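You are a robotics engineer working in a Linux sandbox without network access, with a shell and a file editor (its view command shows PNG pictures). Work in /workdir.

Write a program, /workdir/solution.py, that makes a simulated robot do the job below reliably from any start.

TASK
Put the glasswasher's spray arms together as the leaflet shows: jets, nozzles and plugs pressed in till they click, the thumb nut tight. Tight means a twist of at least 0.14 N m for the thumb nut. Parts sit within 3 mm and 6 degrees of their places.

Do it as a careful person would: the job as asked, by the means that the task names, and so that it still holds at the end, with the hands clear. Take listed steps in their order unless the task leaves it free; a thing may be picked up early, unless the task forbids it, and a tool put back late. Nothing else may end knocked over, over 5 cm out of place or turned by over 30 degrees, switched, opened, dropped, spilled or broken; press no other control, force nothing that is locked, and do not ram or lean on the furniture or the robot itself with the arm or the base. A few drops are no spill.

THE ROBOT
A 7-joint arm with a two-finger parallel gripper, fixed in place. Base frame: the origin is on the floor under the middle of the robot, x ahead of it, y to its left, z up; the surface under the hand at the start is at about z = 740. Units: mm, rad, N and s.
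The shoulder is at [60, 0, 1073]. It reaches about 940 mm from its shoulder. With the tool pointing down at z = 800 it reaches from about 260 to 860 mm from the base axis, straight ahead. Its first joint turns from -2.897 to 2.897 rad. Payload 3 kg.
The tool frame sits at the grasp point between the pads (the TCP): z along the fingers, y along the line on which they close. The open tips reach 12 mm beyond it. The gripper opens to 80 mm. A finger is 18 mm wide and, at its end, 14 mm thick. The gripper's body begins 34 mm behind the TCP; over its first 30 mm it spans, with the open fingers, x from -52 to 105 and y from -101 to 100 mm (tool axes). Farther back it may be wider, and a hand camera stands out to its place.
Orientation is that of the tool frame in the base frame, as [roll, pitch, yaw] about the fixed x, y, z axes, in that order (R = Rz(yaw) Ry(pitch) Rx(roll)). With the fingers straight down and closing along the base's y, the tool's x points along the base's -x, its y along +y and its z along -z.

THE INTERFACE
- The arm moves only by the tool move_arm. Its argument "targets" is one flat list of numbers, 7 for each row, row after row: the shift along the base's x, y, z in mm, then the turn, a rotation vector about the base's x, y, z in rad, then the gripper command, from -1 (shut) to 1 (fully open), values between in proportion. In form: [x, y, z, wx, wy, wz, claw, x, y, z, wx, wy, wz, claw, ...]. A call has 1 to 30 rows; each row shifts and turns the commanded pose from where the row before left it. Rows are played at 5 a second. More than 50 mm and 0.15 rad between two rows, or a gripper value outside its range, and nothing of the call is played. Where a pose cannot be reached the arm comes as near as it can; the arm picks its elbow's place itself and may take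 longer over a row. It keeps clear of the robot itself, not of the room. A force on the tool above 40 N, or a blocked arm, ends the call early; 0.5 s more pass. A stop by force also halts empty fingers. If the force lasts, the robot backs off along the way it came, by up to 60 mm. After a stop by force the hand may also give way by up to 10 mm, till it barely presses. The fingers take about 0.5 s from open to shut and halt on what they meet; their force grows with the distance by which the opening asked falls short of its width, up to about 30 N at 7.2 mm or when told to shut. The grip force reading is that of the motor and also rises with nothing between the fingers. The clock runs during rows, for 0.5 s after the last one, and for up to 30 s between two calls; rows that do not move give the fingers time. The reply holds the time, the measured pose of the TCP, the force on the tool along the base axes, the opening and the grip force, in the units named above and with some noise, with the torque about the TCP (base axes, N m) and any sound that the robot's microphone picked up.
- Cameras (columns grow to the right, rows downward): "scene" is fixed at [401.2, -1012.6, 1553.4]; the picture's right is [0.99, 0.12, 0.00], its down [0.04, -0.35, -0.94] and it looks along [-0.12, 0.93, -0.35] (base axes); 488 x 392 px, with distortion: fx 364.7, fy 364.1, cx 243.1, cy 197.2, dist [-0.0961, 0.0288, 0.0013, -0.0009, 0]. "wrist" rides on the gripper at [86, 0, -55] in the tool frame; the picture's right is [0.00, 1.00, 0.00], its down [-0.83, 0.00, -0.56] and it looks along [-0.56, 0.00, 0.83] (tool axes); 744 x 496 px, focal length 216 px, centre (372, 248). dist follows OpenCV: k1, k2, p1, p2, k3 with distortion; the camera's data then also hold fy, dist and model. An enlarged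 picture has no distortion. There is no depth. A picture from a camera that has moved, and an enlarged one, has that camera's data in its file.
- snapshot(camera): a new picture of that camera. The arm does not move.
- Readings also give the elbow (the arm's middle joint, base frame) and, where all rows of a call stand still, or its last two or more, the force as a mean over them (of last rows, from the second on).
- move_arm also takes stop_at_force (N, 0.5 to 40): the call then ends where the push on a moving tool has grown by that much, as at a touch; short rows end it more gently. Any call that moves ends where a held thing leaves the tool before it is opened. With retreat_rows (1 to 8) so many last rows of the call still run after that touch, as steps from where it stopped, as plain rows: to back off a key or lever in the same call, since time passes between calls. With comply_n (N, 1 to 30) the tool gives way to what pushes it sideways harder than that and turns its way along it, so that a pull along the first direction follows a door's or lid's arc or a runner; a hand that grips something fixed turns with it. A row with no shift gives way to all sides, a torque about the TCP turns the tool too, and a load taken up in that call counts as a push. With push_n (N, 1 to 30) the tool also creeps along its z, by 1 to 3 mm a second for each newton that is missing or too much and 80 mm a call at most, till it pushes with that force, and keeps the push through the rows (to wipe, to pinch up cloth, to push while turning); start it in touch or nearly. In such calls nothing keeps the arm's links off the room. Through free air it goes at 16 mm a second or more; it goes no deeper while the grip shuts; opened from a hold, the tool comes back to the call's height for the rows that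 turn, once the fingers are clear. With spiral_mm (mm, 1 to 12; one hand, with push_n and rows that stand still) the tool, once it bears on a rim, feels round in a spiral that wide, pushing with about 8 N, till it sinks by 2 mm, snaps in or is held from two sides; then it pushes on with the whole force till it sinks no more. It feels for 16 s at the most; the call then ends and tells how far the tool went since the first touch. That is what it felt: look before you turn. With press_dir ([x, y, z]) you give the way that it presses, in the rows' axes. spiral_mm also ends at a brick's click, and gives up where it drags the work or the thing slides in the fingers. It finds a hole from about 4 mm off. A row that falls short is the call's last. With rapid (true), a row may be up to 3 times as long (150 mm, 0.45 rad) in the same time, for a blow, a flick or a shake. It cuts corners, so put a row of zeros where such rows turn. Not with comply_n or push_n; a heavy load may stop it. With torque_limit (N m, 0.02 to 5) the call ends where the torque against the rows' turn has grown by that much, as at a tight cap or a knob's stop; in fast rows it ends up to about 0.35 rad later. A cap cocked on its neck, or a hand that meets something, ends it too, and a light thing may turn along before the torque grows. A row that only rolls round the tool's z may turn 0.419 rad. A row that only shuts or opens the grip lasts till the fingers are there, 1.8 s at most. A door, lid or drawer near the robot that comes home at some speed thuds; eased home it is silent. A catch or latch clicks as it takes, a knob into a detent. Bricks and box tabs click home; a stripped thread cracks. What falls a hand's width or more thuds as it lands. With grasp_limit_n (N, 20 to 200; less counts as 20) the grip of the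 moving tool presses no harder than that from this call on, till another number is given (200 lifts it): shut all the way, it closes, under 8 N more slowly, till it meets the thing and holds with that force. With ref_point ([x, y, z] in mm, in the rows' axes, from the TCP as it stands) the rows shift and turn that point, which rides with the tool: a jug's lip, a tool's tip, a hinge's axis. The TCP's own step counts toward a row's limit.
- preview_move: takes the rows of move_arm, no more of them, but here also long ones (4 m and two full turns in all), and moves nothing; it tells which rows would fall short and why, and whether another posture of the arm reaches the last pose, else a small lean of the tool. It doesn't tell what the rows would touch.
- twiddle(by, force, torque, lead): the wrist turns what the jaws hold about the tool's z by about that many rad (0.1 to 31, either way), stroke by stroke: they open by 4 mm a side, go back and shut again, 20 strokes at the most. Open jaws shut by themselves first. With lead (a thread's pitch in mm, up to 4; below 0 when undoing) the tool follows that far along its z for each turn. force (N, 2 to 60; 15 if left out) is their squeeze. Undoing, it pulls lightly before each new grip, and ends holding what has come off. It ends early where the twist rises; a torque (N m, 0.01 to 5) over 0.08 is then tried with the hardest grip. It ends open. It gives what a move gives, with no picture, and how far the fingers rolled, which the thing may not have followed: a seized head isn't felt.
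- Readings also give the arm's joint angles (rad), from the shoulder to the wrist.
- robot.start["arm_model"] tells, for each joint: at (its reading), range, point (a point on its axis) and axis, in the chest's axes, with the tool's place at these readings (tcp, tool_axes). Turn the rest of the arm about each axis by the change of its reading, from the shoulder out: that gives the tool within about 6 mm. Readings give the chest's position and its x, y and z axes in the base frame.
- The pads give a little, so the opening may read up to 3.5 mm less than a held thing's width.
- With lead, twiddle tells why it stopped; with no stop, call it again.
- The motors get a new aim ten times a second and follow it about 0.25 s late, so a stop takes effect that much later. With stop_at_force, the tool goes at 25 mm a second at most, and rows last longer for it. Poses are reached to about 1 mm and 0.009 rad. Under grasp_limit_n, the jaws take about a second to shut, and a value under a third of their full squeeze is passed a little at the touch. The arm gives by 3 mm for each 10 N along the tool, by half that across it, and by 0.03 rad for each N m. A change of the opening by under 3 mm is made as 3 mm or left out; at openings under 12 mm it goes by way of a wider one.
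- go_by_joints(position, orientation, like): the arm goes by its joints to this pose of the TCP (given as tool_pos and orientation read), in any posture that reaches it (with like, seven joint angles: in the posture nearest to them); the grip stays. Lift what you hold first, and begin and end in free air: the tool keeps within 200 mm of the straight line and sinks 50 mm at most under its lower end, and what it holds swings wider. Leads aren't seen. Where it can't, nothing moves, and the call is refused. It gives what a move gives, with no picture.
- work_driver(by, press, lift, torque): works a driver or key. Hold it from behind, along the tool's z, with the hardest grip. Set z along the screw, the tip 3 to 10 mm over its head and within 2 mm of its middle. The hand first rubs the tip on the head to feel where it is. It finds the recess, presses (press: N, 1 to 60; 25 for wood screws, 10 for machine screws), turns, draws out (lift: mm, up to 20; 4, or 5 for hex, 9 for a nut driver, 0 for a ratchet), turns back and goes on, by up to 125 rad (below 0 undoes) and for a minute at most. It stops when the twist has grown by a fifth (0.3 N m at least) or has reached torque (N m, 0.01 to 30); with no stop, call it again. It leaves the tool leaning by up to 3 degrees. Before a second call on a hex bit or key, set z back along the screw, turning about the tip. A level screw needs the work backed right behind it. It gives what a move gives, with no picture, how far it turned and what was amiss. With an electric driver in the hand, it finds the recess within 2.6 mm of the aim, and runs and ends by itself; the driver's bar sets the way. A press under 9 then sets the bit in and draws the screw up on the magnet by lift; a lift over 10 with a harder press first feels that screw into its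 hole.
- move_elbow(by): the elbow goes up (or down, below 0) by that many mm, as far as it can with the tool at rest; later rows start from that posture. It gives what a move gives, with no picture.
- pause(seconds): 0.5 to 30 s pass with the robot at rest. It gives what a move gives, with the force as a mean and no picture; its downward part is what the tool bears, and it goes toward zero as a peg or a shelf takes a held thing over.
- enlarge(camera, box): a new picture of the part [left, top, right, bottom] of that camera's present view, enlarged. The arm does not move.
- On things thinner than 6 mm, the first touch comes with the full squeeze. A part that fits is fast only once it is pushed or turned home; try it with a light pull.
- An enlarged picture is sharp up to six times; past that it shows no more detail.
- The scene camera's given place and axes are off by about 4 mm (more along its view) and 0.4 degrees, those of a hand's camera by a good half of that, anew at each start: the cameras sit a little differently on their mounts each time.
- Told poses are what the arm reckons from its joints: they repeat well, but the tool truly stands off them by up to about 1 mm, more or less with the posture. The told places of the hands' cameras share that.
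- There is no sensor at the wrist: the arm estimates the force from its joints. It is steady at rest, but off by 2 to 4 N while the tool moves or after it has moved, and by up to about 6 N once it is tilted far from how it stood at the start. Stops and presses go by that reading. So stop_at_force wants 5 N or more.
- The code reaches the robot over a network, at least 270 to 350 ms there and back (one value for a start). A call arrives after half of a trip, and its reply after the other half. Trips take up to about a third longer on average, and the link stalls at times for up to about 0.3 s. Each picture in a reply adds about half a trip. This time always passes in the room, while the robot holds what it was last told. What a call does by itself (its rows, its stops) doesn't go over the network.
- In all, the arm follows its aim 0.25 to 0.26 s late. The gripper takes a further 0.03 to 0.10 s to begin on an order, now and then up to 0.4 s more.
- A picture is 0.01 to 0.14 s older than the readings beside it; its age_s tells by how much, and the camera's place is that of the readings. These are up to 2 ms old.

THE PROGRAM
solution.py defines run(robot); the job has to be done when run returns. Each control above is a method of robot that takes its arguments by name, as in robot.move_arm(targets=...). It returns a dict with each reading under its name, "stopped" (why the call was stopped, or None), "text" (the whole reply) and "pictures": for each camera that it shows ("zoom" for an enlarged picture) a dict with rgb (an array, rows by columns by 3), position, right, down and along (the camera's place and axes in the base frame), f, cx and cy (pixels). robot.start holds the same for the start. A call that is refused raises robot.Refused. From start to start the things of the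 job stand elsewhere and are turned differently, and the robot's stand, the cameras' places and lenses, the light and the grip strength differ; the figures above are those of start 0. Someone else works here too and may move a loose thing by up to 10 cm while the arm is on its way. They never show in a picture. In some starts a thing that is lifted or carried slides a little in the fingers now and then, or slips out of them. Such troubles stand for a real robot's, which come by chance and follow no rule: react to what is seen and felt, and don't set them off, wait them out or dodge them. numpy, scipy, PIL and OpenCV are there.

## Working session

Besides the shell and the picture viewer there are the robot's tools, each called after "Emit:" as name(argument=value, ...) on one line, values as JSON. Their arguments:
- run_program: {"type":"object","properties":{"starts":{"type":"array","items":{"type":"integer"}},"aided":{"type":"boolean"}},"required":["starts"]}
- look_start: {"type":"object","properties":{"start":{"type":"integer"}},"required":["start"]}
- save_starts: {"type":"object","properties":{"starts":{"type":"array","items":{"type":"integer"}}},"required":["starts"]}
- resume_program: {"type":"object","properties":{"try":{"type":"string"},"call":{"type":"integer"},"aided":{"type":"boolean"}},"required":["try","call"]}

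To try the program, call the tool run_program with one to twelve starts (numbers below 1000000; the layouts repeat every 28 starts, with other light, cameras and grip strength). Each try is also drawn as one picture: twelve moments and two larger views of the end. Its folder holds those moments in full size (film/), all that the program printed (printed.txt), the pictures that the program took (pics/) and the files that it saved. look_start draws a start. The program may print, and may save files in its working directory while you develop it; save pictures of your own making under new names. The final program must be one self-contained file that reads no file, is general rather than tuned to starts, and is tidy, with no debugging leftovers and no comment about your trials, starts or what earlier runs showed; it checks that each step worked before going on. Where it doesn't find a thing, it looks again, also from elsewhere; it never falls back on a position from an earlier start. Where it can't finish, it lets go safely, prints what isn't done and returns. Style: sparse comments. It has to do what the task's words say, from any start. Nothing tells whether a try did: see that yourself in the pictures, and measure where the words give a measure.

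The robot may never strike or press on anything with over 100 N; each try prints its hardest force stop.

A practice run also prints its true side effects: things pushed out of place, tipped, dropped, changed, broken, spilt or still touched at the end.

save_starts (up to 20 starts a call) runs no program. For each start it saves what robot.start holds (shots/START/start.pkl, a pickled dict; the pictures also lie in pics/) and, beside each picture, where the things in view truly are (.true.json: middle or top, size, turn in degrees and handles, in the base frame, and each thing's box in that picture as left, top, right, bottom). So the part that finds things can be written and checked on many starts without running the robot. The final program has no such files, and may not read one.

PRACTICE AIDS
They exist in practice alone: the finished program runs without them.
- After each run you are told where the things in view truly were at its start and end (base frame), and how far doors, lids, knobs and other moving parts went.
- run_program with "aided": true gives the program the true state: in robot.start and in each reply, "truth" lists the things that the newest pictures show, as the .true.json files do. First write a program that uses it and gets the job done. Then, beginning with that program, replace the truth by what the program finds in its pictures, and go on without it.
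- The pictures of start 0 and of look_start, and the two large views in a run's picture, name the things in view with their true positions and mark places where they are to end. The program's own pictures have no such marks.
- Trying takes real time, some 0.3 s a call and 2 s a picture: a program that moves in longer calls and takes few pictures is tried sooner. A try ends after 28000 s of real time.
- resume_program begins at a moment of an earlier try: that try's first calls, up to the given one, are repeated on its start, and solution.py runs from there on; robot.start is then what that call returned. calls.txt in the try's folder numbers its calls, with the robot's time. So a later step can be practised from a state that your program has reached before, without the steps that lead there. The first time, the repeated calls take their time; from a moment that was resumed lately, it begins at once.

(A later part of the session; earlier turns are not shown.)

```bash
cd /workdir; cat src/10_head.py src/45_parts.py src/85_choose.py
```

```text
"""Assembles the glasswasher's spray arms with the wrist camera and the gripper."""
import itertools
from types import SimpleNamespace

import cv2
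import numpy as np
from scipy import ndimage
from scipy.spatial.transform import Rotation

UP = np.array([0.0, 0.0, 1.0])
CAMERA_AT = np.array([86.0, 0.0, -55.0])
CAMERA_AXES = np.array([[0.0, -0.829, -0.559], [1.0, 0.0, 0.0], [0.0, -0.559, 0.829]])


def unit(v):
    v = np.asarray(v, float)
    return v / (np.linalg.norm(v, axis=-1, keepdims=True) + 1e-12)


def norm(v):
    return np.linalg.norm(v, axis=-1)


def rot(v):
    return Rotation.from_rotvec(v).as_matrix()


def rotvec(m):
    return Rotation.from_matrix(m).as_rotvec()


def rot_z(a):
    return rot(np.multiply.outer(a, UP))


def heading(a):
    return np.stack([np.cos(a), np.sin(a), 0 * np.asarray(a, float)], -1)


def bearing(v):
    v = np.asarray(v)
    return np.arctan2(v[..., 1], v[..., 0])


def wrap(a, period=2 * np.pi):
    return (a + period / 2) % period - period / 2


def at_height(p, z):
    return np.array([p[0], p[1], z], float)


def frame_about(axis):
    side = unit(np.cross(axis, UP if abs(axis[2]) < 0.9 else [1.0, 0.0, 0.0]))
    return np.column_stack([side, np.cross(axis, side), axis])


def turn_onto(a, b):
    """The least rotation that takes the direction a to b."""
    return rot(unit(np.cross(a, b)) * np.arccos(np.clip(a @ b, -1, 1)))


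def roll_pitch_yaw(R):
    yaw = bearing(R[:, 0])
    rest = rot_z(-yaw) @ R
    return np.array([np.arctan2(-rest[1, 2], rest[1, 1]), np.arctan2(-rest[2, 0], rest[0, 0]), yaw])


def tool_frame(yaw, tilt=0.0):
    """Fingers down with the camera facing yaw; a positive tilt raises the camera."""
    return rot_z(yaw) @ rot(np.multiply.outer(tilt, [0.0, 1.0, 0.0])) @ np.diag([-1.0, 1.0, -1.0])


TABLE_Z, TRAY_Z, RACK_Z = 739.3, 743.3, 757.3
STEM = 9.0


def push_fit(name, colour, radius, height, bevel, top, stem, tip, orifice):
    """A jet, plug or nozzle: the origin is at its shoulder, z runs toward its head."""
    shape = Shape(2.5).sweep([(radius, 0), (radius, height - bevel), (top, height)])
    shape.block(radius, radius, 0, height - bevel).block(top, top, 0, height)
    shape.block(stem, stem, 2 - STEM, 1).block(tip, tip, -STEM, 1)
    shape.profile = [(0, -STEM), (tip, -STEM), (stem, 2 - STEM), (stem, 0), (radius, 0), (radius, height - bevel),
                     (top, height), (0, height)]
    shape.name, shape.radius, shape.low, shape.high, shape.band = name, radius, -STEM, height, (0, height - bevel)
    shape.colour, shape.orifice, shape.stem = colour, orifice, stem
    shape.close = Shape(1.2).sweep(shape.profile[1:-1], creases=[5])
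    shape.close.blocks, shape.close.spacing = shape.blocks, 0.6
    if orifice:
        shape.close.hole(orifice, height)
    return shape


def ring(name, colour, radius, height, bore, top=None):
    """A bush, spacer or washer, or with a closed top of that radius the nut; the origin is in its underside."""
    shape = Shape(2.0).block(radius, radius, 0, height).hole(bore, 0, face=-UP)
    if top:
        shape.sweep([(radius, 0), (radius, height - 2.5), (top, height)], creases=[0, 2])
    else:
        shape.sweep([(radius, 0), (radius, height)], creases=[0, 1]).hole(bore, height)
    shape.name, shape.radius, shape.low, shape.high, shape.band = name, radius, 0.0, height, (0, height)
    shape.colour, shape.bore = colour, bore
    leans = (0.35, np.pi / 2, np.pi - 0.35) if top else (0.35, np.pi / 2)
    shape.ways = [rot(lean * heading(k * np.pi / 4)) for lean in leans for k in range(8)]
    return shape


JET = push_fit("wash jet", "blue", 10.5, 16, 3, 8.2, 6, 4.3, 3.3)
PLUG = push_fit("end plug", "red", 12, 15, 2.2, 10, 8, 6.5, 0)
NOZZLE = push_fit("rinse nozzle", "yellow", 8.5, 18, 3, 6.1, 4, 2.5, 1.9)
BUSH = ring("bearing bush", "white", 20, 12, 7.4)
SPACER = ring("arm spacer", "black", 22, 20, 15.9)
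WASHER = ring("thrust washer", "yellow", 17, 10, 7.4)
NUT = ring("thumb nut", "black", 17.3, 21, 4, top=16)

WASH_ARM = Shape().block((156, 18), 13, 0, 20).block(11, 1, 0, 54).block(9, 0, 0, 56)
WASH_ARM.sweep([(2, 20), (2, 54), (0, 56)], (9, 9), [2]).keep(lambda p: p[:, 2] > 30).hole(0, 56, (7.4, 7.4))
WASH_ARM.sweep([(13, 0), (13, 20)], (143, 5), [1])
WASH_ARM.name, WASH_ARM.deck, WASH_ARM.handle = "wash arm", 20.0, (np.array([0, 0, 47.0]), 22.0)
WASH_ARM.holes = {x * s: 8.3 if x > 120 else 6.3 for x in (40, 73, 106, 139) for s in (-1, 1)}
RINSE_ARM = Shape().block((142, 11), 6, 0, 17).block(20, 6, 0, 18)
RINSE_ARM.sweep([(6, 0), (6, 17)], (136, 5), [1]).keep(lambda p: np.abs(p[:, 0]) > 21)
RINSE_ARM.sweep([(6, 0), (6, 18)], (14, 14), [1]).keep(lambda p: (np.abs(p[:, 1]) > 11.5) | (np.abs(p[:, 0]) > 21))
RINSE_ARM.hole(0, 18, (11.4, 11.4)).hole(0, 0, (11.4, 11.4), face=-UP)
RINSE_ARM.name, RINSE_ARM.deck, RINSE_ARM.handle = "rinse arm", 17.0, (np.array([0, 15.5, 9.0]), 40.0)
RINSE_ARM.holes = {x * s: 4.3 for x in (65, 125) for s in (-1, 1)}
for spray_arm in (WASH_ARM, RINSE_ARM):
    spray_arm.ways = [rot([k * np.pi / 2, 0, 0]) for k in range(4)]
    for along, size in spray_arm.holes.items():
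        spray_arm.hole(size, spray_arm.deck, at=(along, 0))

HUB = Shape().block(70, 70, 0, 12).block(22, 22, 0, 36).block(7, 7, 0, 116).block(4, 4, 0, 132)
HUB.sweep([(70, 0), (70, 12), (25, 14), (21, 36)], creases=[1, 3]).hole(25, 14)
HUB.sweep([(7, 36), (7, 114.5), (5, 116)], creases=[1]).sweep([(3.7, 117), (3.7, 131), (3, 132)])
HUB.name = "hub"
SPINDLE_TIP = 132.0
STACK = {BUSH: 36.0, WASH_ARM: 48.0, SPACER: 68.0, RINSE_ARM: 88.0, WASHER: 106.0, NUT: 116.0}
KIT = {WASH_ARM: 1, RINSE_ARM: 1, BUSH: 1, SPACER: 1, WASHER: 1, NUT: 1, JET: 6, PLUG: 2, NOZZLE: 4}
ARMS = (WASH_ARM, RINSE_ARM)

TRAY = Shape(5.0).block((125, 170), 16, 0, 4).sweep([(16, 0), (16, 10.5)], (109, 154))
for sign in (-1, 1):
    TRAY.block((113, 1.6), 0, 0, 11, (0, sign * 168.4)).block((1.6, 158), 0, 0, 11, (sign * 123.4, 0))
    TRAY.block(4.5, 4.5, 0, 11, (sign * 118.5, 163.5)).block(4.5, 4.5, 0, 11, (sign * 118.5, -163.5))
RACK = Shape().block((100, 65), 8, -14, 0).sweep([(8, -0.1), (8, 0)], (92, 57)).keep(lambda p: p[:, 2] > -0.05)
RACK.holes = np.array([[50.0 * column - 75, 45 * row - 45, 0] for column in range(4) for row in range(3)])
RACK.bores = np.array([6.8 if x < 0 else 8.8 if y > 0 else 4.8 for x, y, _ in RACK.holes])
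for (x, y, _), size in zip(RACK.holes, RACK.bores):
    RACK.hole(size, 0, at=(x, y))
RACK_IN_TRAY = np.array([0.0, -80.0, RACK_Z - TABLE_Z])
LEAFLET = Shape(8.0).block((215, 160), 0, -30, 0, (0, 155))
LEAFLET_LEAN = 0.55
TABLE = Thing(Shape().block(3000, 0, -100, 0), [0, 0, TABLE_Z])


def fingers(opening):
    shape = Shape()
    for side in (-1, 1):
        for inner, outer, half, low, high in ((0, 14.3, 9, -6, 12), (0, 19, 10, -13, -6), (2, 24.5, 10.5, -34, -13)):
            shape.block((half, (outer - inner) / 2), 0, low, high, (0, side * (opening / 2 + (inner + outer) / 2)))
    return shape


HAND = Shape().block((21, 101), 6, -50, -34).block((31, 102), 10, -105, -50).block((14, 30), 0, -82, -44, (-38, 0))
HAND.block((25, 14), 0, -105, -72, (55, 0))
HAND_FRONT = Shape().block((19, 400), 0, -60, -37)
HAND_SKIN = np.vstack([skin(HAND.blocks, 11.0), CAMERA_AT + skin([[0, 0, -12.5, 14, 13, 12.5, 0]], 7.0) @ CAMERA_AXES.T])


PUSH_FIT_LIFTS = ((1.0, 0.0), (3.0, 0.15), (4.5, 0.45))
RING_LIFTS = ((0.7, 0.0), (5.0, 0.15), (11.0, 0.35), (22.0, 0.9), (35.0, 1.6), (52.0, 2.4))
GROUND_LIFTS = ((0.8, 0.0), (3.0, 0.4))


def seats(shape):
    """The places of a kind of part, in the frame of the hub with the wash arm along x."""
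    if shape in STACK:
        return [Thing(shape, STACK[shape] * UP, rot_z(np.pi / 2 * (shape is RINSE_ARM)))]
    bar = seats(RINSE_ARM if shape is NOZZLE else WASH_ARM)[0]
    return [Thing(shape, bar.world([along, 0, bar.shape.deck])) for along, size in bar.shape.holes.items()
            if 0 < size - shape.stem < 1]


def has_fallen(part):
    return part.axis[2] < 0.9 or part.pos[2] > RACK_Z + 25


class Chooser:
    """Decides which part goes where next."""

    def __init__(self, bench):
        self.bench, self.planner, self.laid_at = bench, Planner(bench.hand.arm), []

    def wash_arm_turns(self):
        """Ways to lay the wash arm, dearer where holes would be hard to reach or loose parts covered."""
        bench, yaws = self.bench, np.radians(np.arange(0, 360, 10))
        spots = bench.stand.pos + np.stack([heading(yaws + k * np.pi / 2) * (125 if k % 2 else 139) for k in range(4)], 1)
        radius = norm((spots - bench.foot)[..., :2])
        costs = (2 * ramp(radius, 700, 820) ** 2 + ramp(radius, 430, 330) ** 2).sum(1)
        costs += ramp(distance_to(bench.fixtures, spots + 90 * UP, 130), 85, 30).sum(1)
        for thing in (thing for thing in bench.loose if thing.shape not in ARMS):
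            along, across = np.abs(np.einsum("kij,i->jk", rot_z(yaws), thing.pos - bench.stand.pos)[:2])
            costs += 2 * ramp(np.hypot(np.maximum(along - 156, 0), across), 110, 35) ** 2
            if thing.shape in (NOZZLE, WASHER, NUT):
                costs += ramp(np.hypot(np.maximum(across - 142, 0), along), 110, 35) ** 2
        return rot_z(yaws), costs - costs.min()

    def seat_goals(self, shape, free):
        stand = self.bench.stand
        if shape is WASH_ARM:
            frames, costs = self.wash_arm_turns()
            return goal_set(stand.world(free[0].pos), frames, costs, ((1.0, 0.0), (3.5, 0.2)), free * len(frames))
        spins = HALF_TURNS if shape is RINSE_ARM else SPINS
        origins = np.repeat([stand.world(seat.pos) for seat in free], len(spins), 0)
        frames = np.concatenate([rot_z(stand.yaw + seat.yaw) @ spins for seat in free])
        lifts = PUSH_FIT_LIFTS if shape.profile else RING_LIFTS[:1 if shape is NUT else 3 if shape in ARMS else None]
        costs = 0.005 * norm((origins - stand.pos)[:, :2])
        return goal_set(origins, frames, costs - costs.min(), lifts, [seat for seat in free for _ in spins])

    def rack_goals(self, shape):
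        """The empty holes of the rack in which a part of this shape can be stood up."""
        holes = self.bench.rack.world(RACK.holes[(RACK.bores > shape.stem) & (RACK.bores < shape.radius - 1.5)])
        holes = holes[distance_to(self.bench.loose, holes + 5 * UP, 30.0) > shape.radius + 3]
        if len(holes):
            return goal_set(np.repeat(holes, len(SPINS), 0), np.tile(SPINS, (len(holes), 1, 1)), 0.0, PUSH_FIT_LIFTS)
        return None

    def free_spots(self, part):
        """The roomiest places on the trays and between them, as points on the ground."""
        bench = self.bench
        corners = np.vstack([tray.world([[x, y, 0] for x in (-95, 95) for y in (-140, 140)]) for tray in bench.trays])
        outline = cv2.convexHull(corners[:, :2].astype(np.float32))
        grid = Grid(corners.mean(0), 520, 20.0)
        points = grid.world(np.argwhere(np.ones(grid.shape)), TABLE_Z)
        points = points[[cv2.pointPolygonTest(outline, tuple(point[:2]), False) > 0 for point in points]]
        points[distance_to(bench.trays, points + 2 * UP, 1.0) < 0, 2] = TRAY_Z
        rims = np.min([np.abs((np.abs(tray.local(points)[:, :2]) - [125, 170]).max(1)) for tray in bench.trays], 0)
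        others = [thing for thing in bench.things(part, TABLE) if thing.shape is not TRAY]
        room = np.min([distance_to(others, points + rise * UP, 150.0) for rise in (8, 55, 95)], 0)
        scores = np.minimum(np.minimum(room, 45 + rims), 110) - 0.15 * np.abs(norm((points - bench.foot)[:, :2]) - 560)
        scores -= 0.05 * norm(points - part.pos)
        scores[(rims < 35) | (room < 35)] = -np.inf
        spots = []
        while len(spots) < 3 and np.isfinite(scores.max()):
            spots.append(points[scores.argmax()])
            scores[norm(points - spots[-1]) < 90] = -np.inf
        return spots

    def straight(self, part, goals):
        return self.planner.move(self.bench.things(part), part, fitting_grips(part.shape), goals)

    def arm_aside(self, part):
        """A plan to lay a spray arm upright in the open, by way of its side if it lies on its back."""
        bench, shape, things = self.bench, part.shape, self.bench.things(part)
        rolls, tray = (0,) if part.axis[2] > -0.7 else (np.pi / 2, -np.pi / 2), bench.trays[1]
        frames = [rot_z(tray.yaw + k * np.pi / 6) @ rot([roll, 0, 0]) for k in range(12) for roll in rolls]
        others, probes, laid = [thing for thing in things if thing.shape not in (TRAY, TABLE.shape)], skin(shape.blocks, 6.0), []
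        for spot, frame in itertools.product([*tray.world([[-50, 0, 0], [50, 0, 0]]), *self.free_spots(part)], frames):
            for floor in (TABLE_Z, TRAY_Z, TRAY_Z + 7):
                target = Thing(shape, resting(shape, at_height(spot, floor), [frame])[0], frame)
                room = distance_to(others, target.world(probes) + 10 * UP, 60.0).min()
                if room > 10 and distance_to(bench.trays, target.world(probes) + 2 * UP, 3.0).min() > 1.5:
                    laid.append((target.pos, frame, 1.5 * (floor > TRAY_Z) + ramp(room, 60, 10)))
                    break
        grips = rolling_grips(shape) + fitting_grips(shape)
        return laid and self.planner.move(things, part, grips, goal_set(*map(np.array, zip(*laid)), (*GROUND_LIFTS, (8.0, 0.8))))

    def aside(self, part, goals=None):
        """A plan to lay a part in a free spot, from where it can go on to the goals."""
        if part.shape in ARMS:
            return self.arm_aside(part)
        shape, things, move = part.shape, self.bench.things(part), self.planner.move
        on_its_back = shape is NUT and part.axis[2] < -0.5
        leans = np.radians([90, 97, 104, 110, 82] if shape.profile or on_its_back else [0])
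        onward_grips = [side_grip(shape, tilt, tilt_cost(tilt) - 0.9 * bool(shape.profile))
                        for tilt in np.radians([76, 68, -45] if shape.profile else [0, 39])]
        best = None
        for spot in self.free_spots(part):
            yaws, costs = np.radians(np.arange(0, 360, 30)), np.zeros(12)
            if goals and not on_its_back:
                frames = rot_z(yaws if shape.profile else np.zeros(1)) @ rot([0, leans[0], 0])
                onward = [move(things, Thing(shape, origin, frame), onward_grips[:1 if shape is NUT else 3], goals)
                          for origin, frame in zip(resting(shape, spot, frames), frames)]
                costs += [0.5 * plan.cost if plan else np.inf for plan in onward]
            yaws, costs = yaws[np.isfinite(costs)], costs[np.isfinite(costs)]
            if not len(yaws):
                continue
            frames = [rot_z(yaw) @ rot([0, lean, 0]) @ half for yaw in yaws for lean in leans for half in HALF_TURNS]
            laid = goal_set(resting(shape, spot, frames), frames,
                            np.add.outer(costs, 2.5 * np.abs(leans - leans[0])).repeat(2), GROUND_LIFTS)
            turning = [side_grip(shape, tilt, 0.0) for tilt in np.radians(np.arange(-180, 180, 7.5))]
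            best = move(things, part, turning, laid, best.cost if best else np.inf) or best
            if shape.profile and (not goals or abs(part.axis[2]) < 0.7):
                frames = rot_z(yaws - bearing(part.axis)) @ own_frame(part)
                as_it_is = goal_set(resting(shape, spot, frames), frames, costs, GROUND_LIFTS)
                best = move(things, part, grabs(part, self.bench.rack.yaw), as_it_is, best.cost if best else np.inf) or best
            if not shape.profile and not best:
                # The fingertips may brush the tray's rim.
                sunk = [thing.moved(-2.5 * UP, np.eye(3)) if thing.shape is TRAY else thing for thing in things]
                best = move(sunk, part, [top_grip(shape)], laid)
            if best and costs.min() < 1.0:
                break
        return best

    def slide(self, part):
        """For a part that cannot be pinched: its top, a clear level shift toward more room, and a way to touch it."""
        bench, things = self.bench, self.bench.things(part)
        probes = part.world(skin(part.shape.blocks, 3.0))
        top = probes[probes[:, 2] > probes[:, 2].max() - 0.7].mean(0)
        shifts = heading(bench.rack.yaw + np.arange(24) * np.pi / 12)[:, None] * np.arange(0, 46, 5.0)[:, None]
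        gaps = np.minimum.accumulate(distance_to(things, probes + 2.5 * UP + shifts[..., None, :], 3.0).min(-1), 1)
        shifts = shifts[(gaps > min(gaps[0, 0], 0) - 1.0) & (norm(shifts) > 12)]
        others = [thing for thing in things if thing not in (TABLE, bench.rack, *bench.trays)]
        rims = np.min([np.abs((np.abs(tray.local(top + shifts)[:, :2]) - [125, 170])).max(1) for tray in bench.trays], 0)
        scores = sum(distance_to(others, top + shifts + rise * UP, 70.0) for rise in (0, 45)) + np.minimum(rims, 45)
        scores += 0.3 * norm(shifts) - np.maximum(norm((top + shifts - bench.foot)[:, :2]) - 780, 0)
        for shift in shifts[np.argsort(-scores)[:12]]:
            way = self.planner.touch(things, [top, top + shift / 2, top + shift], bench.hand.q)
            if way:
                return top, shift, way
        return None

    def good_moves(self, parts, goals):
        """Plans with the cost up to which each is taken at once; awkward parts go while there is room."""
        fallen = [part for part in parts if has_fallen(part)]
        for part in fallen:
            yield self.straight(part, goals), 3.2 + 3 * any(norm(part.pos - spot) < 30 for spot in self.laid_at)
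        for part in fallen:
            yield self.aside(part, goals), 4.0
        for part in parts[len(fallen):]:
            yield self.straight(part, goals), 3.5

    def last_resorts(self, parts, goals):
        bench, shape = self.bench, parts[0].shape
        for part in (part for part in parts if not has_fallen(part)):
            yield self.aside(part, goals)
        for part in parts:
            if shape.profile and not self.in_the_open(part):
                yield self.aside(part)
        holes = shape.profile and self.rack_goals(shape)
        for part in (part for part in parts if holes and has_fallen(part)):
            yield self.straight(part, holes) or self.aside(part, holes)
        for reach in (35, 70, 120):
            for blocker in nearby([thing for thing in bench.loose if thing.shape not in ARMS], parts[0].pos, reach):
                yield blocker not in parts and self.aside(blocker)

    def in_the_open(self, part):
        return any(norm(spot - part.pos) < 50 for spot in self.free_spots(part))

    def choose(self, shape, free):
        """The best next move toward getting one more part of this shape into a free seat."""
        bench, goals, best = self.bench, self.seat_goals(shape, free), None
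        parts = sorted(bench.all_of(shape),
                       key=lambda part: (part.pos[2] < RACK_Z + 25, not has_fallen(part), -norm(part.pos - bench.foot)))
        for plan, limit in self.good_moves(parts, goals):
            if plan and plan.cost < limit:
                return plan
            best = plan if plan and (not best or plan.cost < best.cost) else best
        return best or next(filter(None, self.last_resorts(parts, goals)), None)
```

```bash
cd /workdir; cat src/75_plan.py src/90_job.py
```

```text
SPINS = rot_z(np.radians(np.arange(0, 360, 12)))
HALF_TURNS = rot_z(np.array([0, np.pi]))
HOVER = 65.0
SIGHT_LINE = np.outer(np.linspace(0.3, 0.9, 9), CAMERA_AT)
TILTS = np.radians([0, 12, -12, 24, -24, 33, 39, -33, 45, -39, -45, 52, -52, 60, -60, 68, 76, 84, 90])


def own_frame(part):
    """The thing's frame; a round part's is spun till its y is level."""
    return part.R if part.shape in ARMS else frame_about(part.axis) @ rot_z(np.pi / 2)


def side_grip(shape, tilt, cost, spread=9):
    """The ways to pinch a round part's side with the hand at one tilt to its axis."""
    turn, (low, high) = tool_frame(0.0, tilt), shape.band
    spots = np.array([[x, 0, z] for x in np.arange(-spread, spread + 1, 3.0) for z in np.arange(-1, 15.1, 1.5)])
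    line = spots[:, None] + np.linspace(-0.5, 0.5, 31)[:, None] * (high - low) * turn[2]
    touch = ((np.abs(line[..., 0]) < 7.8) & (line[..., 2] < 11)).mean(1) * (high - low)
    costs = ramp(touch, 11, 4) ** 2 + 0.025 * np.abs(spots[:, 0]) + 0.004 * spots[:, 2]
    return SimpleNamespace(turn=turn, places=((low + high) / 2 * UP - spots @ turn.T)[touch > 4], costs=costs[touch > 4],
                           width=2 * shape.radius, cost=cost, spins=SPINS, true=True)


def top_grip(shape):
    """A pinch of a ring's topmost millimetres, for where the fingers cannot get down beside it."""
    grip = side_grip(shape, 0.0, 0.0)
    grip.places, grip.costs = np.array([(shape.high + 8.6) * UP]), np.zeros(1)
    return grip


def bar_grip(yaw, tilt, along, heights, width):
    return SimpleNamespace(turn=tool_frame(yaw, tilt), places=np.array([[along, 0, z] for z in heights]), width=width,
                           costs=0.1 * np.arange(len(heights)), cost=2 * abs(tilt) + 0.025 * abs(along),
                           spins=HALF_TURNS, true=True)


def rolling_grips(shape):
    """Pinches of a spray arm's sleeve or boss along its length, with which it can be rolled over."""
    (handle, width), grips = shape.handle, []
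    spots = np.array([[x, 0, z] for x in np.arange(-7.5, 8, 1.5) for z in np.arange(3, 11, 1.0)])
    probes = np.vstack([skin(fingers(width + 6).blocks, 3.5), HAND_SKIN])
    for turn in tool_frame(np.pi / 2, np.radians(np.arange(-180, 180, 15))):
        places = handle - spots @ turn.T
        free = slack([Thing(shape, np.zeros(3))], probes, places, np.tile(turn, (len(spots), 1, 1)), 5.0) > 1.0
        costs = 0.04 * (np.abs(spots[:, 0]) + spots[:, 2])
        grips.append(SimpleNamespace(turn=turn, places=places[free], costs=costs[free], width=width, cost=0.0,
                                     spins=HALF_TURNS, true=True))
    return grips


def tilt_cost(tilt):
    """A lowered camera sees the seat edge-on, so such tilts are dear."""
    return 0.7 * abs(tilt) + 0.15 * (tilt < 0) + 4.5 * max(-tilt - 0.35, 0)


def fitting_grips(shape):
    """Grips with which a thing can be put in its place, the handiest first."""
    if shape is WASH_ARM:
        return [bar_grip(yaw, tilt, 0, (55, 57), 22.0) for tilt in (0, -0.2, 0.3, -0.4, 0.5, 0.7) for yaw in (np.pi / 2, 0)]
    if shape is RINSE_ARM:
        return [bar_grip(0, tilt, along, (15.5, 17.5), 22.0 if along else 40.0)
                for tilt in (0, -0.2, 0.3, -0.45, 0.55) for along in (0, 33, -33, 50, -50)]
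    if shape is NUT:
        return [side_grip(shape, 0.0, 0.0, 0)]
    return sorted((side_grip(shape, tilt, tilt_cost(tilt)) for tilt in TILTS), key=lambda grip: grip.cost)


def grabs(part, yaw):
    """Pinches of a push-fit part from above, across any two spots of it that friction will hold."""
    profile = np.array(part.shape.profile, float)
    section = np.linspace(profile[:-1], profile[1:], 6).reshape(-1, 1, 2)
    outline = (section[..., :1] * heading(np.arange(36) * np.pi / 18) + section[..., 1:] * UP).reshape(-1, 3)
    spots = np.array([[x, 0, z] for x in np.arange(-9, 9.1, 1.0) for z in np.arange(4, 14, 1.2)])
    grips = []
    for tilt in (0, 0.3, -0.3, 0.6, 0.8):
        for turn in own_frame(part).T @ tool_frame(yaw + np.radians(np.arange(0, 360, 6)), tilt):
            points = outline @ turn
            ends = points[:, 1].min(), points[:, 1].max()
            zones = [points[np.abs(points[:, 1] - end) < 0.6] for end in ends]
            first, second = (zone.mean(0) for zone in zones)
            middle, skew = (first + second) / 2, np.arccos(unit(second - first)[1])
            pads = [spots[:, None] + zone - middle for zone in zones]
            margin = np.min([np.minimum(9 - np.abs(pad[..., 0]), 12 - pad[..., 2]).max(1) for pad in pads], 0)
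            costs = ramp(margin, 5, 1) ** 2 + ramp(spots[:, 2], 8, 13) ** 2 + ramp(np.abs(spots[:, 0]), 3, 10) ** 2
            if skew < 0.55:
                grips.append(SimpleNamespace(turn=turn, places=(middle - spots[margin > 1.2]) @ turn.T, costs=costs[margin > 1.2],
                                             width=ends[1] - ends[0], cost=0.5 + 4 * skew ** 2 + abs(tilt),
                                             spins=np.eye(3)[None], true=False))
    return sorted(grips, key=lambda grip: grip.cost)


def goal_set(origins, frames, costs, lifts, seats=None):
    """Poses in which a thing may be let go, from one of several heights above them."""
    count = len(frames)
    return SimpleNamespace(origins=np.broadcast_to(origins, (count, 3)), frames=np.array(frames),
                           costs=np.broadcast_to(costs, count), lifts=lifts, seats=seats or [None] * count)


class Planner:
    """Chooses the hand's poses for taking and placing; it shuns those that have failed."""

    def __init__(self, arm):
        self.arm, self.failed = arm, []

    def rate(self, things, origins, frames, turn, places, width, margin=6.0):
        """The cost of the hand's pose for each place of a grip and each frame of the thing, and the postures."""
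        arm, R, p = self.arm, frames @ turn, origins + (frames @ places.T).transpose(2, 0, 1)
        crowd, strain, q = np.zeros(p.shape[:2]), np.zeros(len(R)), np.zeros((len(R), 7))
        crowd[:, (R[:, 2, 2] > 0.05) | (np.abs(R[:, 2, 1]) > 0.3)] = np.inf

        def check(probes, rise, least, ample):
            k, s = np.nonzero(np.isfinite(crowd))
            if len(k):
                room = slack(things, probes, p[k, s] + rise * UP, R[s], ample)
                crowd[k, s] = np.maximum(crowd[k, s], np.where(room < least, np.inf, 1.5 * ramp(room, ample, least) ** 2))

        wide = fingers(width + margin).blocks
        check(skin(wide, 30.0), 0, 0.7, 3.0)
        check(HAND_SKIN[::9], 0, 3.0, 12.0)
        live = np.flatnonzero(np.isfinite(crowd).any(0))
        if not len(live):
            return crowd, q
        middle = p[:, live].mean(0)
        q[live], reached = arm.postures(middle, R[live])
        above, lifted = arm.solve(middle + HOVER * UP, R[live], q[live], 10)
        limit, poise = np.minimum(arm.ease(q[live]), arm.ease(above))
        room = arm_slack(things, arm, q[live])
        strain[live] = (ramp(limit, 0.4, 0.08) ** 2 + 1.5 * ramp(poise, 0.16, 0.04) ** 2 + ramp(room, 40, 8) ** 2
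                        + 0.3 * (1 + R[live, 2, 2]) + 2 * np.abs(R[live, 2, 1]) + 0.02 * np.abs(q[live, 6]))
        crowd[:, live[~(reached & lifted & (limit > 0.07) & (poise > 0.035) & (room > 6))]] = np.inf
        check(skin(wide, 3.5), 0, 0.7, 3.0)
        check(skin(fingers(width).blocks[[0, 3]], 3.5), 0, 0.7, 3.0)
        check(HAND_SKIN, 0, 3.0, 12.0)
        for rise in (8, 20, 40):
            check(skin(wide, 6.0), rise, 0.7, 3.0)
        for rise in (35, 70):
            check(HAND_SKIN[::2], rise, 3.0, 12.0)
        for pos, frame in self.failed:
            crowd += 0.8 * (norm(p - pos) < 8) * ((R * frame).sum((1, 2)) > 2.93)
        return crowd + strain, q

    def move(self, things, part, grips, goals, bound=np.inf):
        """The cheapest way to take a thing and bring it to one of the goals, or None."""
        best, own = None, own_frame(part)
        for grip in grips:
            if grip.cost + goals.costs.min() + 0.2 > bound or not len(grip.places):
                continue
            frames = own @ grip.spins
            take, take_q = self.rate(things, part.pos, frames, grip.turn, grip.places, grip.width)
            so_far = grip.cost + grip.costs + take.min(1)
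            chosen = np.argsort(so_far)[:10]
            for lift, lift_cost in goals.lifts:
                chosen = chosen[so_far[chosen] + lift_cost + goals.costs.min() < bound]
                if not len(chosen):
                    break
                put, put_q = self.rate(things, goals.origins + lift * UP, goals.frames, grip.turn, grip.places[chosen], grip.width)
                total = so_far[chosen, None] + put + goals.costs + lift_cost
                if part.shape.profile:
                    total += 0.6 * ramp(slack(things, SIGHT_LINE, goals.origins + 22 * UP, goals.frames @ grip.turn, 14.0), 14, 6)
                row, goal = np.unravel_index(total.argmin(), total.shape)
                if total[row, goal] < bound:
                    k, bound = chosen[row], total[row, goal]
                    spin = take[k].argmin()
                    best = SimpleNamespace(
                        cost=bound, part=part, grip=grip, lift=lift, seat=goals.seats[goal],
                        take_at=part.R.T @ frames[spin] @ grip.places[k], take_turn=part.R.T @ frames[spin] @ grip.turn,
                        take_q=take_q[spin], put_q=put_q[goal], held=Thing(part.shape, -grip.places[k] @ grip.turn, grip.turn.T),
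                        target=Thing(part.shape, goals.origins[goal], goals.frames[goal]))
        return best

    def touch(self, things, spots, q):
        """The handiest way to put the shut fingertips on each of the spots in turn: TCP offset, frame and posture."""
        options = []
        for tilt in (0, 0.15, -0.15, 0.3, -0.3, 0.5, -0.5, 0.75, -0.75):
            turn = tool_frame(0.0, tilt)
            place = turn @ [8.0 * np.sign(tilt), 0, -12]
            costs, postures = zip(*(self.rate(things, spot, SPINS, turn, place[None], 0.0, 0.0) for spot in spots))
            costs = np.max(costs, (0, 1)) + 3 * abs(tilt) + 0.3 * (tilt != 0) + 0.1 * np.abs(postures[0] - q).max(1)
            options += [(cost, spin @ place, spin @ turn, posture) for cost, spin, posture in zip(costs, SPINS, postures[0])]
        cost, *way = min(options, key=lambda option: option[0])
        return way if np.isfinite(cost) else None

    def shun(self, plan):
        R = plan.target.R @ plan.held.R.T
        self.failed += [(plan.part.world(plan.take_at), plan.part.R @ plan.take_turn), (plan.target.pos - R @ plan.held.pos, R)]


NUT_PITCH, NUT_TORQUE = 1.25, 0.22
NUDGES = ((0, 0), (2.5, 0), (-2.5, 0), (1.3, 2.2), (-1.3, -2.2), (-1.3, 2.2), (1.3, -2.2), (5, 0), (-5, 0))
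ORDER = (BUSH, WASH_ARM, JET, PLUG, SPACER, RINSE_ARM, NOZZLE, WASHER, NUT)


class Job:
    """The handling of the parts, one after another."""

    def __init__(self, robot):
        self.hand = Hand(robot)
        self.bench = Bench(self.hand)
        self.chooser = Chooser(self.bench)
        self.plan, self.gripped, self.dead_ends, self.doubts = None, None, 0, []

    def next_plan(self, shape, free):
        bench = self.bench
        if not bench.all_of(shape):
            bench.search(shape)
        if not bench.all_of(shape):
            raise Retry(f"no {shape.name} was found")
        plan = self.chooser.choose(shape, free)
        if not plan:
            part = bench.all_of(shape)[self.dead_ends % len(bench.all_of(shape))]
            self.dead_ends += 1
            if self.dead_ends > 6:
                raise GiveUp(f"there is no way to take the {shape.name}")
            self.drag(part)
            bench.rescan(part, 90)
            raise Retry(f"the {shape.name} lies awkwardly")
        plan.spin = bench.stand.R.T @ plan.target.R
        return plan

    def drag(self, part):
        """Slides a part along under the shut fingertips."""
        hand, slide = self.hand, self.chooser.slide(part)
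        if slide:
            top, shift, (place, R, q) = slide
            hand.aim_claw(0)
            hand.travel(self.bench.things(), top + place + 35 * UP, R, q)
            hand.feel_to(top + place + 3 * UP, R)
            rest = hand.force[2]
            for _ in range(7):
                if hand.force[2] - rest < 4.5:
                    hand.play(-UP[None])
            hand.line(hand.pos + shift, step=4.0, stop_at_force=15.0)
            hand.line(hand.pos + 20 * UP, step=7.0)
            hand.rise(35)

    def close_up(self, thing, reach):
        return self.hand.look(thing.pos + 8 * thing.axis + skin([[0, 0, 0, reach, reach, 16, 0]], 2 * reach))

    def take_pose(self, height):
        plan = self.plan
        return plan.part.world(plan.take_at) + height * UP, plan.part.R @ plan.take_turn

    def take(self):
        hand, bench, part, grip = self.hand, self.bench, self.plan.part, self.plan.grip
        reach = 150 if part.shape in ARMS else 42
        hand.travel(bench.things(), *self.take_pose(HOVER), self.plan.take_q)
        hand.grip(grip.width + 6)
        bench.missed_at, views = part.pos, [self.close_up(part, reach)]
        bench.follow_rack(views, part.pos, 25)
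        if part.shape.profile:
            shown = part.views + views
            rival = fit_any_way(part.shape, head_middle(part), shown, nearby(bench.things(part), part.pos))
            if rival.support > 0.85 and rival.axis @ part.axis < np.cos(0.12):
                part.pos, part.R, part.views = rival.pos, rival.R, shown
                raise Retry("the part lies otherwise")
        for height in (24, 0):
            if not bench.follow_loose(part, views):
                hand.line(*self.take_pose(HOVER), 20.0)
                bench.rescan(part, 130)
                raise Retry("the part is not where it was")
            if not hand.feel_to(*self.take_pose(height), step=4.0 if height else 2.5, near=2.5):
                raise Retry("the fingers met something")
            if height:
                views.append(self.close_up(part, reach))
        self.gripped = self.plan.held.copy()
        self.gripped.pos += (self.take_pose(0)[0] - hand.pos) @ hand.R * [1, 0, 1]
        hand.grip(0)
        if not -4.5 - 3 * (not grip.true) < hand.width - grip.width < 2.5:
            raise Retry("the grip missed")
        bench.loose.remove(part)
        hand.load = self.gripped
        hand.line(hand.pos + 14 * UP, step=4.0)
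        hand.check_load()
        hand.rise(HOVER - 14)
        hand.check_load()

    def look_past_load(self, points):
        """Measures how the thing sits between the pads, and gives the picture with the thing masked."""
        hand = self.hand
        hand.check_load()
        view = hand.look(np.vstack([points, hand.carried().corners(8)]), at_load=True)
        seen = fit_held(self.gripped.moved(hand.pos, hand.R), view, hand.R[:, 1], nearby(self.bench.things(), hand.pos, 120))
        if seen:
            hand.load = Thing(hand.load.shape, (seen.pos - hand.pos) @ hand.R, hand.R.T @ seen.R)
            hand.load.support = seen.support
        view.hide([hand.carried()], 1.0)
        return view

    def pose_over(self, target, height):
        """The tool pose that has the held thing straight above its target."""
        load, R = self.hand.load, target.R @ self.plan.held.R.T
        R = turn_onto(R @ load.axis, target.axis) @ R
        if load.shape in ARMS:
            R = rot_z(wrap(target.yaw - bearing(R @ load.R[:, 0]))) @ R
        return target.pos + height * UP - R @ load.pos, R

    def let_go(self):
        hand = self.hand
        hand.grip(max(self.plan.grip.width, hand.width + 1) + 6)
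        hand.load = None
        hand.line(hand.pos + 20 * UP, step=7.0)
        hand.rise(35)

    def set_down(self, target, lift, posture):
        """Stands or lays the held thing on the ground or in a hole of the rack, and looks how it came to rest."""
        hand, bench = self.hand, self.bench
        hand.travel(bench.things(), *self.pose_over(target, HOVER), posture)
        hand.feel_to(*self.pose_over(target, 22))
        hand.check_load()
        if self.plan.grip.true:
            view, on_rack = self.look_past_load(target.corners(35)), bench.rack.local(target.pos)
            bench.follow_rack([view], target.pos, 1)
            target.pos = bench.rack.world(on_rack)
        hand.feel_to(*self.pose_over(target, 11))
        hand.feel_to(*self.pose_over(target, lift - 0.5), step=1.5, force=6.0)
        hand.check_load()
        self.let_go()
        bench.missed_at = target.pos
        bench.rescan(target, 70)

    def put_back(self):
        plan = self.plan
        self.set_down(Thing(plan.part.shape, plan.part.pos, self.take_pose(0)[1] @ plan.held.R), 1.0, plan.take_q)

    def height_over(self, seat):
        return self.bench.stand.local(self.hand.carried().pos)[2] - seat.pos[2]

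    def seat_pose(self, height, nudge=(0, 0)):
        """The tool pose that has the held thing that high over its seat."""
        stand, plan = self.bench.stand, self.plan
        p, R = self.pose_over(Thing(plan.seat.shape, stand.world(plan.seat.pos), stand.R @ plan.spin), height)
        side = unit(at_height(R[:, 1], 0))
        return p + nudge[0] * np.cross(UP, side) + nudge[1] * side, R

    def look_at_seat(self, earlier=()):
        bench, shape = self.bench, self.plan.seat.shape
        reach = 48 if shape.profile else 150 if shape in ARMS else 75
        view = self.look_past_load(bench.stand.world(self.plan.seat.pos + skin([[0, 0, 0, reach, reach, 10, 0]], 2 * reach)))
        if not bench.follow_stand([*earlier, view]):
            self.hand.rise(40)
            bench.find_stand()
            raise Retry("the hub was moved")
        return view

    def lower_in(self, entry, nudge):
        """Lowers the held thing from just over its seat; tells whether it went in."""
        hand, plan, seat = self.hand, self.plan, self.plan.seat
        hand.line(*self.seat_pose(entry + 2.5, nudge), step=2.0)
        if seat.shape is NUT:
            hand.feel_to(*self.seat_pose(entry - 7, 0.6 * np.array(nudge)), step=1.0, force=6.0)
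            return self.height_over(seat) < entry - 3.5
        if seat.shape.profile:
            # The rinse arm rocks on the sleeve and then springs, so a miss is felt only well below the seat.
            lever, rest = norm(seat.pos[:2]) / 125 * (seat.shape is NOZZLE), hand.force[2]
            hand.feel_to(*self.seat_pose(-1 - 6 * lever, nudge), step=1.5, force=8.0, near=3.0)
            sag = 5 * lever + 0.5 * lever ** 2 * max(hand.force[2] - rest, 0)
            return self.height_over(seat) + sag < max(plan.lift + 1.5, 5.3)
        if hand.feel_to(*self.seat_pose(entry - 7, nudge), step=1.5, near=3.0, tries=1):
            hand.feel_to(*self.seat_pose(plan.lift), step=3.0, force=12.0)
        return self.height_over(seat) < max(plan.lift + 2.5, 5.0)

    def bring(self):
        """Lines the held thing up over its seat and lowers it in, feeling round after a miss."""
        hand, seat, nudges = self.hand, self.plan.seat, list(NUDGES)
        entry = STEM if seat.shape.profile else SPINDLE_TIP - seat.pos[2]
        p, R = self.seat_pose(entry + 40)
        spots = p + np.outer([70, -70, 0] if seat.shape in ARMS else [0], R[:, 1])
        reached = hand.arm.solve(spots, np.tile(R, (len(spots), 1, 1)), self.plan.put_q)[1]
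        hand.travel(self.bench.things(), spots[reached.argmax()], R, self.plan.put_q)
        first = self.look_at_seat()
        hand.line(*self.seat_pose(entry + 25), step=12.0)
        for _ in range(len(nudges)):
            hand.feel_to(*self.seat_pose(entry + 5))
            self.look_at_seat([first])
            p, R = self.seat_pose(entry + 5)
            if norm(p - hand.pos) > 3 or norm(rotvec(R @ hand.R.T)) > 0.06:
                continue
            inside = self.lower_in(entry, nudges.pop(0))
            hand.check_load()
            if inside:
                return
            hand.line(hand.pos + (entry + 5 - self.height_over(seat)) * UP, step=5.0)
        hand.rise(40)
        raise Retry(f"the {seat.shape.name} does not go into its place")

    def seated(self, seat, allowance):
        """Whether a fresh picture shows the part in its seat."""
        bench, shape = self.bench, seat.shape
        view = self.close_up(bench.placed(seat), 150 if shape in ARMS else 50)
        bench.follow_stand([view], [bench.placed(seat)])
        part = bench.placed(seat)
        others = nearby(bench.things(), part.pos, 170)
        if shape.profile:
            trial = Window(shape, head_middle(part), [view], others, 0.7).fit(part.copy(), 8, level(0.4, 3, 0.02, 0.02))
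        else:
            trial = fit(part.copy(), [view], (4, 3, 2, 1.5, 1), level(1, 3, 0.1 if shape in ARMS else 1e-5), others)
            trial.support *= shape in ARMS or ring_tone(trial, [view]) > 0.15
        return trial.support > (0.7 if shape.profile else 0.4) and norm(trial.pos - part.pos) < allowance

    def confirm(self, seat, allowance):
        """Makes sure that a part is in its seat, from other sides if need be."""
        bench, part = self.bench, self.bench.placed(seat)
        if self.seated(seat, allowance):
            return True
        obstacles = [Thing(Shape().block(160 if seat.shape in ARMS else 25, 0, 0, 100), part.pos)]
        return any(bench.go_to_see(part.pos, turn, 0.5, 330 if seat.shape in ARMS else 230, obstacles)
                   and self.seated(seat, allowance) for turn in (0.0, 1.5, -1.5))

    def poke(self, *spots):
        return self.chooser.planner.touch(self.bench.things(), spots, self.hand.q)

    def level_rinse_arm(self, pressed):
        """A push on one end can leave the rinse arm wedged askew; a touch on the other end frees it."""
        hand, bench = self.hand, self.bench
        spot = bench.stand.world(pressed.pos * [1, -0.76, 1] + 4 * UP)
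        way = self.poke(spot)
        if way:
            goal, R = spot + way[0], way[1]
            hand.aim_claw(0)
            hand.travel(bench.things(), goal + 45 * UP, R, way[2])
            hand.feel_to(goal - 4.5 * UP, R, step=3.0, force=8.0)
            hand.line(at_height(hand.pos, goal[2] + 20), step=7.0)
            hand.rise(35)

    def press_home(self, seat):
        """Pushes a part into its hole with the shut fingertips till it clicks."""
        hand, bench, top = self.hand, self.bench, seat.pos + (seat.shape.high + 1) * UP
        way = self.poke(bench.stand.world(top))
        if not way:
            return
        place, R, q = way
        hand.aim_claw(0)
        hover = (bench.things() + [bench.placed(seat)], bench.stand.world(top) + place + 30 * UP, R, q)
        hand.travel(*hover)
        if not self.confirm(seat, 5.0):
            raise Retry(f"the {seat.shape.name} is not in its hole")
        if norm(hand.pos - hover[1]) > 10:
            hand.travel(*hover)
        goal, clicks = bench.stand.world(top) + place, hand.clicks
        self.chooser.planner.failed.append((goal, R))
        hand.feel_to(goal + 4 * UP, R)
        rest, radius = hand.force, norm(seat.pos[:2])
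        outward, floor = unit(at_height(goal - bench.stand.pos, 0)), goal[2] - 8 - 0.16 * radius * (seat.shape is NOZZLE)
        hand.line(goal, R, step=1.5)
        while hand.clicks == clicks and not hand.stopped and hand.force[2] - rest[2] < 33 and hand.pos[2] > floor:
            # The push gives way sideways, and leans toward the spindle so that the hub does not tip.
            felt = hand.force - rest
            give = 0.05 * (at_height(felt, 0) - 0.15 * felt[2] * outward * (radius > 100))
            hand.play(np.tile(give - UP * (1.0 if felt[2] > 8 else 1.5), (2, 1)))
        hand.line(at_height(hand.pos, goal[2] + 4), step=3.0)
        hand.rise(40)

    def screw_down(self):
        """Turns the nut two turns at a time, setting the jaws square on it again in between."""
        hand = self.hand
        start, thread = hand.pos, self.height_over(self.plan.seat)
        for turns in range(2, 21, 2):
            hand.read(hand.robot.twiddle(by=4 * np.pi, torque=NUT_TORQUE, lead=NUT_PITCH))
            hand.aim_claw(max(hand.width, 2 * NUT.radius + 10))
            if hand.width < 2 * NUT.radius - 5:
                hand.grip(2 * NUT.radius)
                raise Retry("the thumb nut fell off")
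            if "torque asked" in hand.text:
                return
            hand.line(start - min(NUT_PITCH * turns, thread - 2) * UP, step=3.0)
        self.doubts.append("the thumb nut did not come tight")

    def mount(self):
        hand, bench, seat = self.hand, self.bench, self.plan.seat
        shape, clicks = seat.shape, hand.clicks
        self.bring()
        if shape is WASH_ARM:
            bench.stand.R = rot_z(hand.carried().yaw)
        bench.missed_at = bench.stand.world(seat.pos)
        if shape is NUT:
            self.screw_down()
        self.let_go()
        if shape.profile:
            for _ in range(3):
                if hand.clicks == clicks:
                    self.press_home(seat)
            if hand.clicks == clicks:
                self.doubts.append(f"a {shape.name} did not click")
        elif not self.confirm(seat, 3.0):
            bench.search(shape)
            if bench.all_of(shape):
                raise Retry(f"the {shape.name} fell off")
            self.doubts.append(f"the {shape.name} was not seen in its place")
        bench.add_mounted(seat)
        bench.wanted[shape] -= 1

    def recover(self):
        """Gets the hand clear after a failed attempt; what it holds firmly stays in it."""
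        hand, bench = self.hand, self.bench
        if hand.load and hand.holds():
            return
        if hand.load:
            bench.missed_at = hand.lost_at
        elif hand.holds():
            hand.grip(hand.width + 8)
        hand.load = None
        if hand.pos[2] < 880:
            hand.line(hand.pos + 20 * UP, step=7.0)
            hand.rise(45)
        if self.plan and bench.missing(self.plan.part.shape) > 0:
            bench.search(self.plan.part.shape)

    def fit_all(self, shape):
        hand, free, troubles, carried_troubles = self.hand, seats(shape), 0, 0
        while free:
            try:
                if not hand.load:
                    self.plan, carried_troubles = None, 0
                    self.plan = self.next_plan(shape, free)
                    self.take()
                if carried_troubles % 3 == 2:
                    self.put_back()
                elif self.plan.seat:
                    self.mount()
                    free.remove(self.plan.seat)
                    troubles, self.dead_ends = -1, 0
                    if shape is NOZZLE and norm(self.plan.seat.pos[:2]) > 100:
                        self.level_rinse_arm(self.plan.seat)
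                else:
                    self.chooser.laid_at.append(self.plan.target.pos)
                    self.set_down(self.plan.target, self.plan.lift, self.plan.put_q)
                reason = f"the {shape.name} cannot be brought to its place"
            except (Retry, hand.robot.Refused) as trouble:
                reason, carried_troubles = str(trouble), carried_troubles + 1
                if self.plan:
                    self.chooser.planner.shun(self.plan)
                self.recover()
            troubles += 1
            if troubles > 12:
                raise GiveUp(reason)

    def stand_back(self):
        """Lets go of whatever is held and takes the hand clear."""
        hand = self.hand
        if hand.load:
            try:
                self.put_back()
            except (Retry, hand.robot.Refused):
                hand.feel_to(at_height(hand.pos, TABLE_Z + 14))
                self.let_go()
        hand.rise(np.clip(1020 - hand.pos[2], 0, 150))


def run(robot):
    job = Job(robot)
    try:
        job.bench.survey()
        for shape in ORDER:
            job.fit_all(shape)
    except GiveUp as reason:
        left = ", ".join(f"{count} x {shape.name}" for shape, count in job.bench.wanted.items() if count)
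        job.doubts.append(f"{reason}; not fitted: {left}")
    job.stand_back()
    print("Not done: " + "; ".join(job.doubts) if job.doubts else "The spray arms are assembled.")
```

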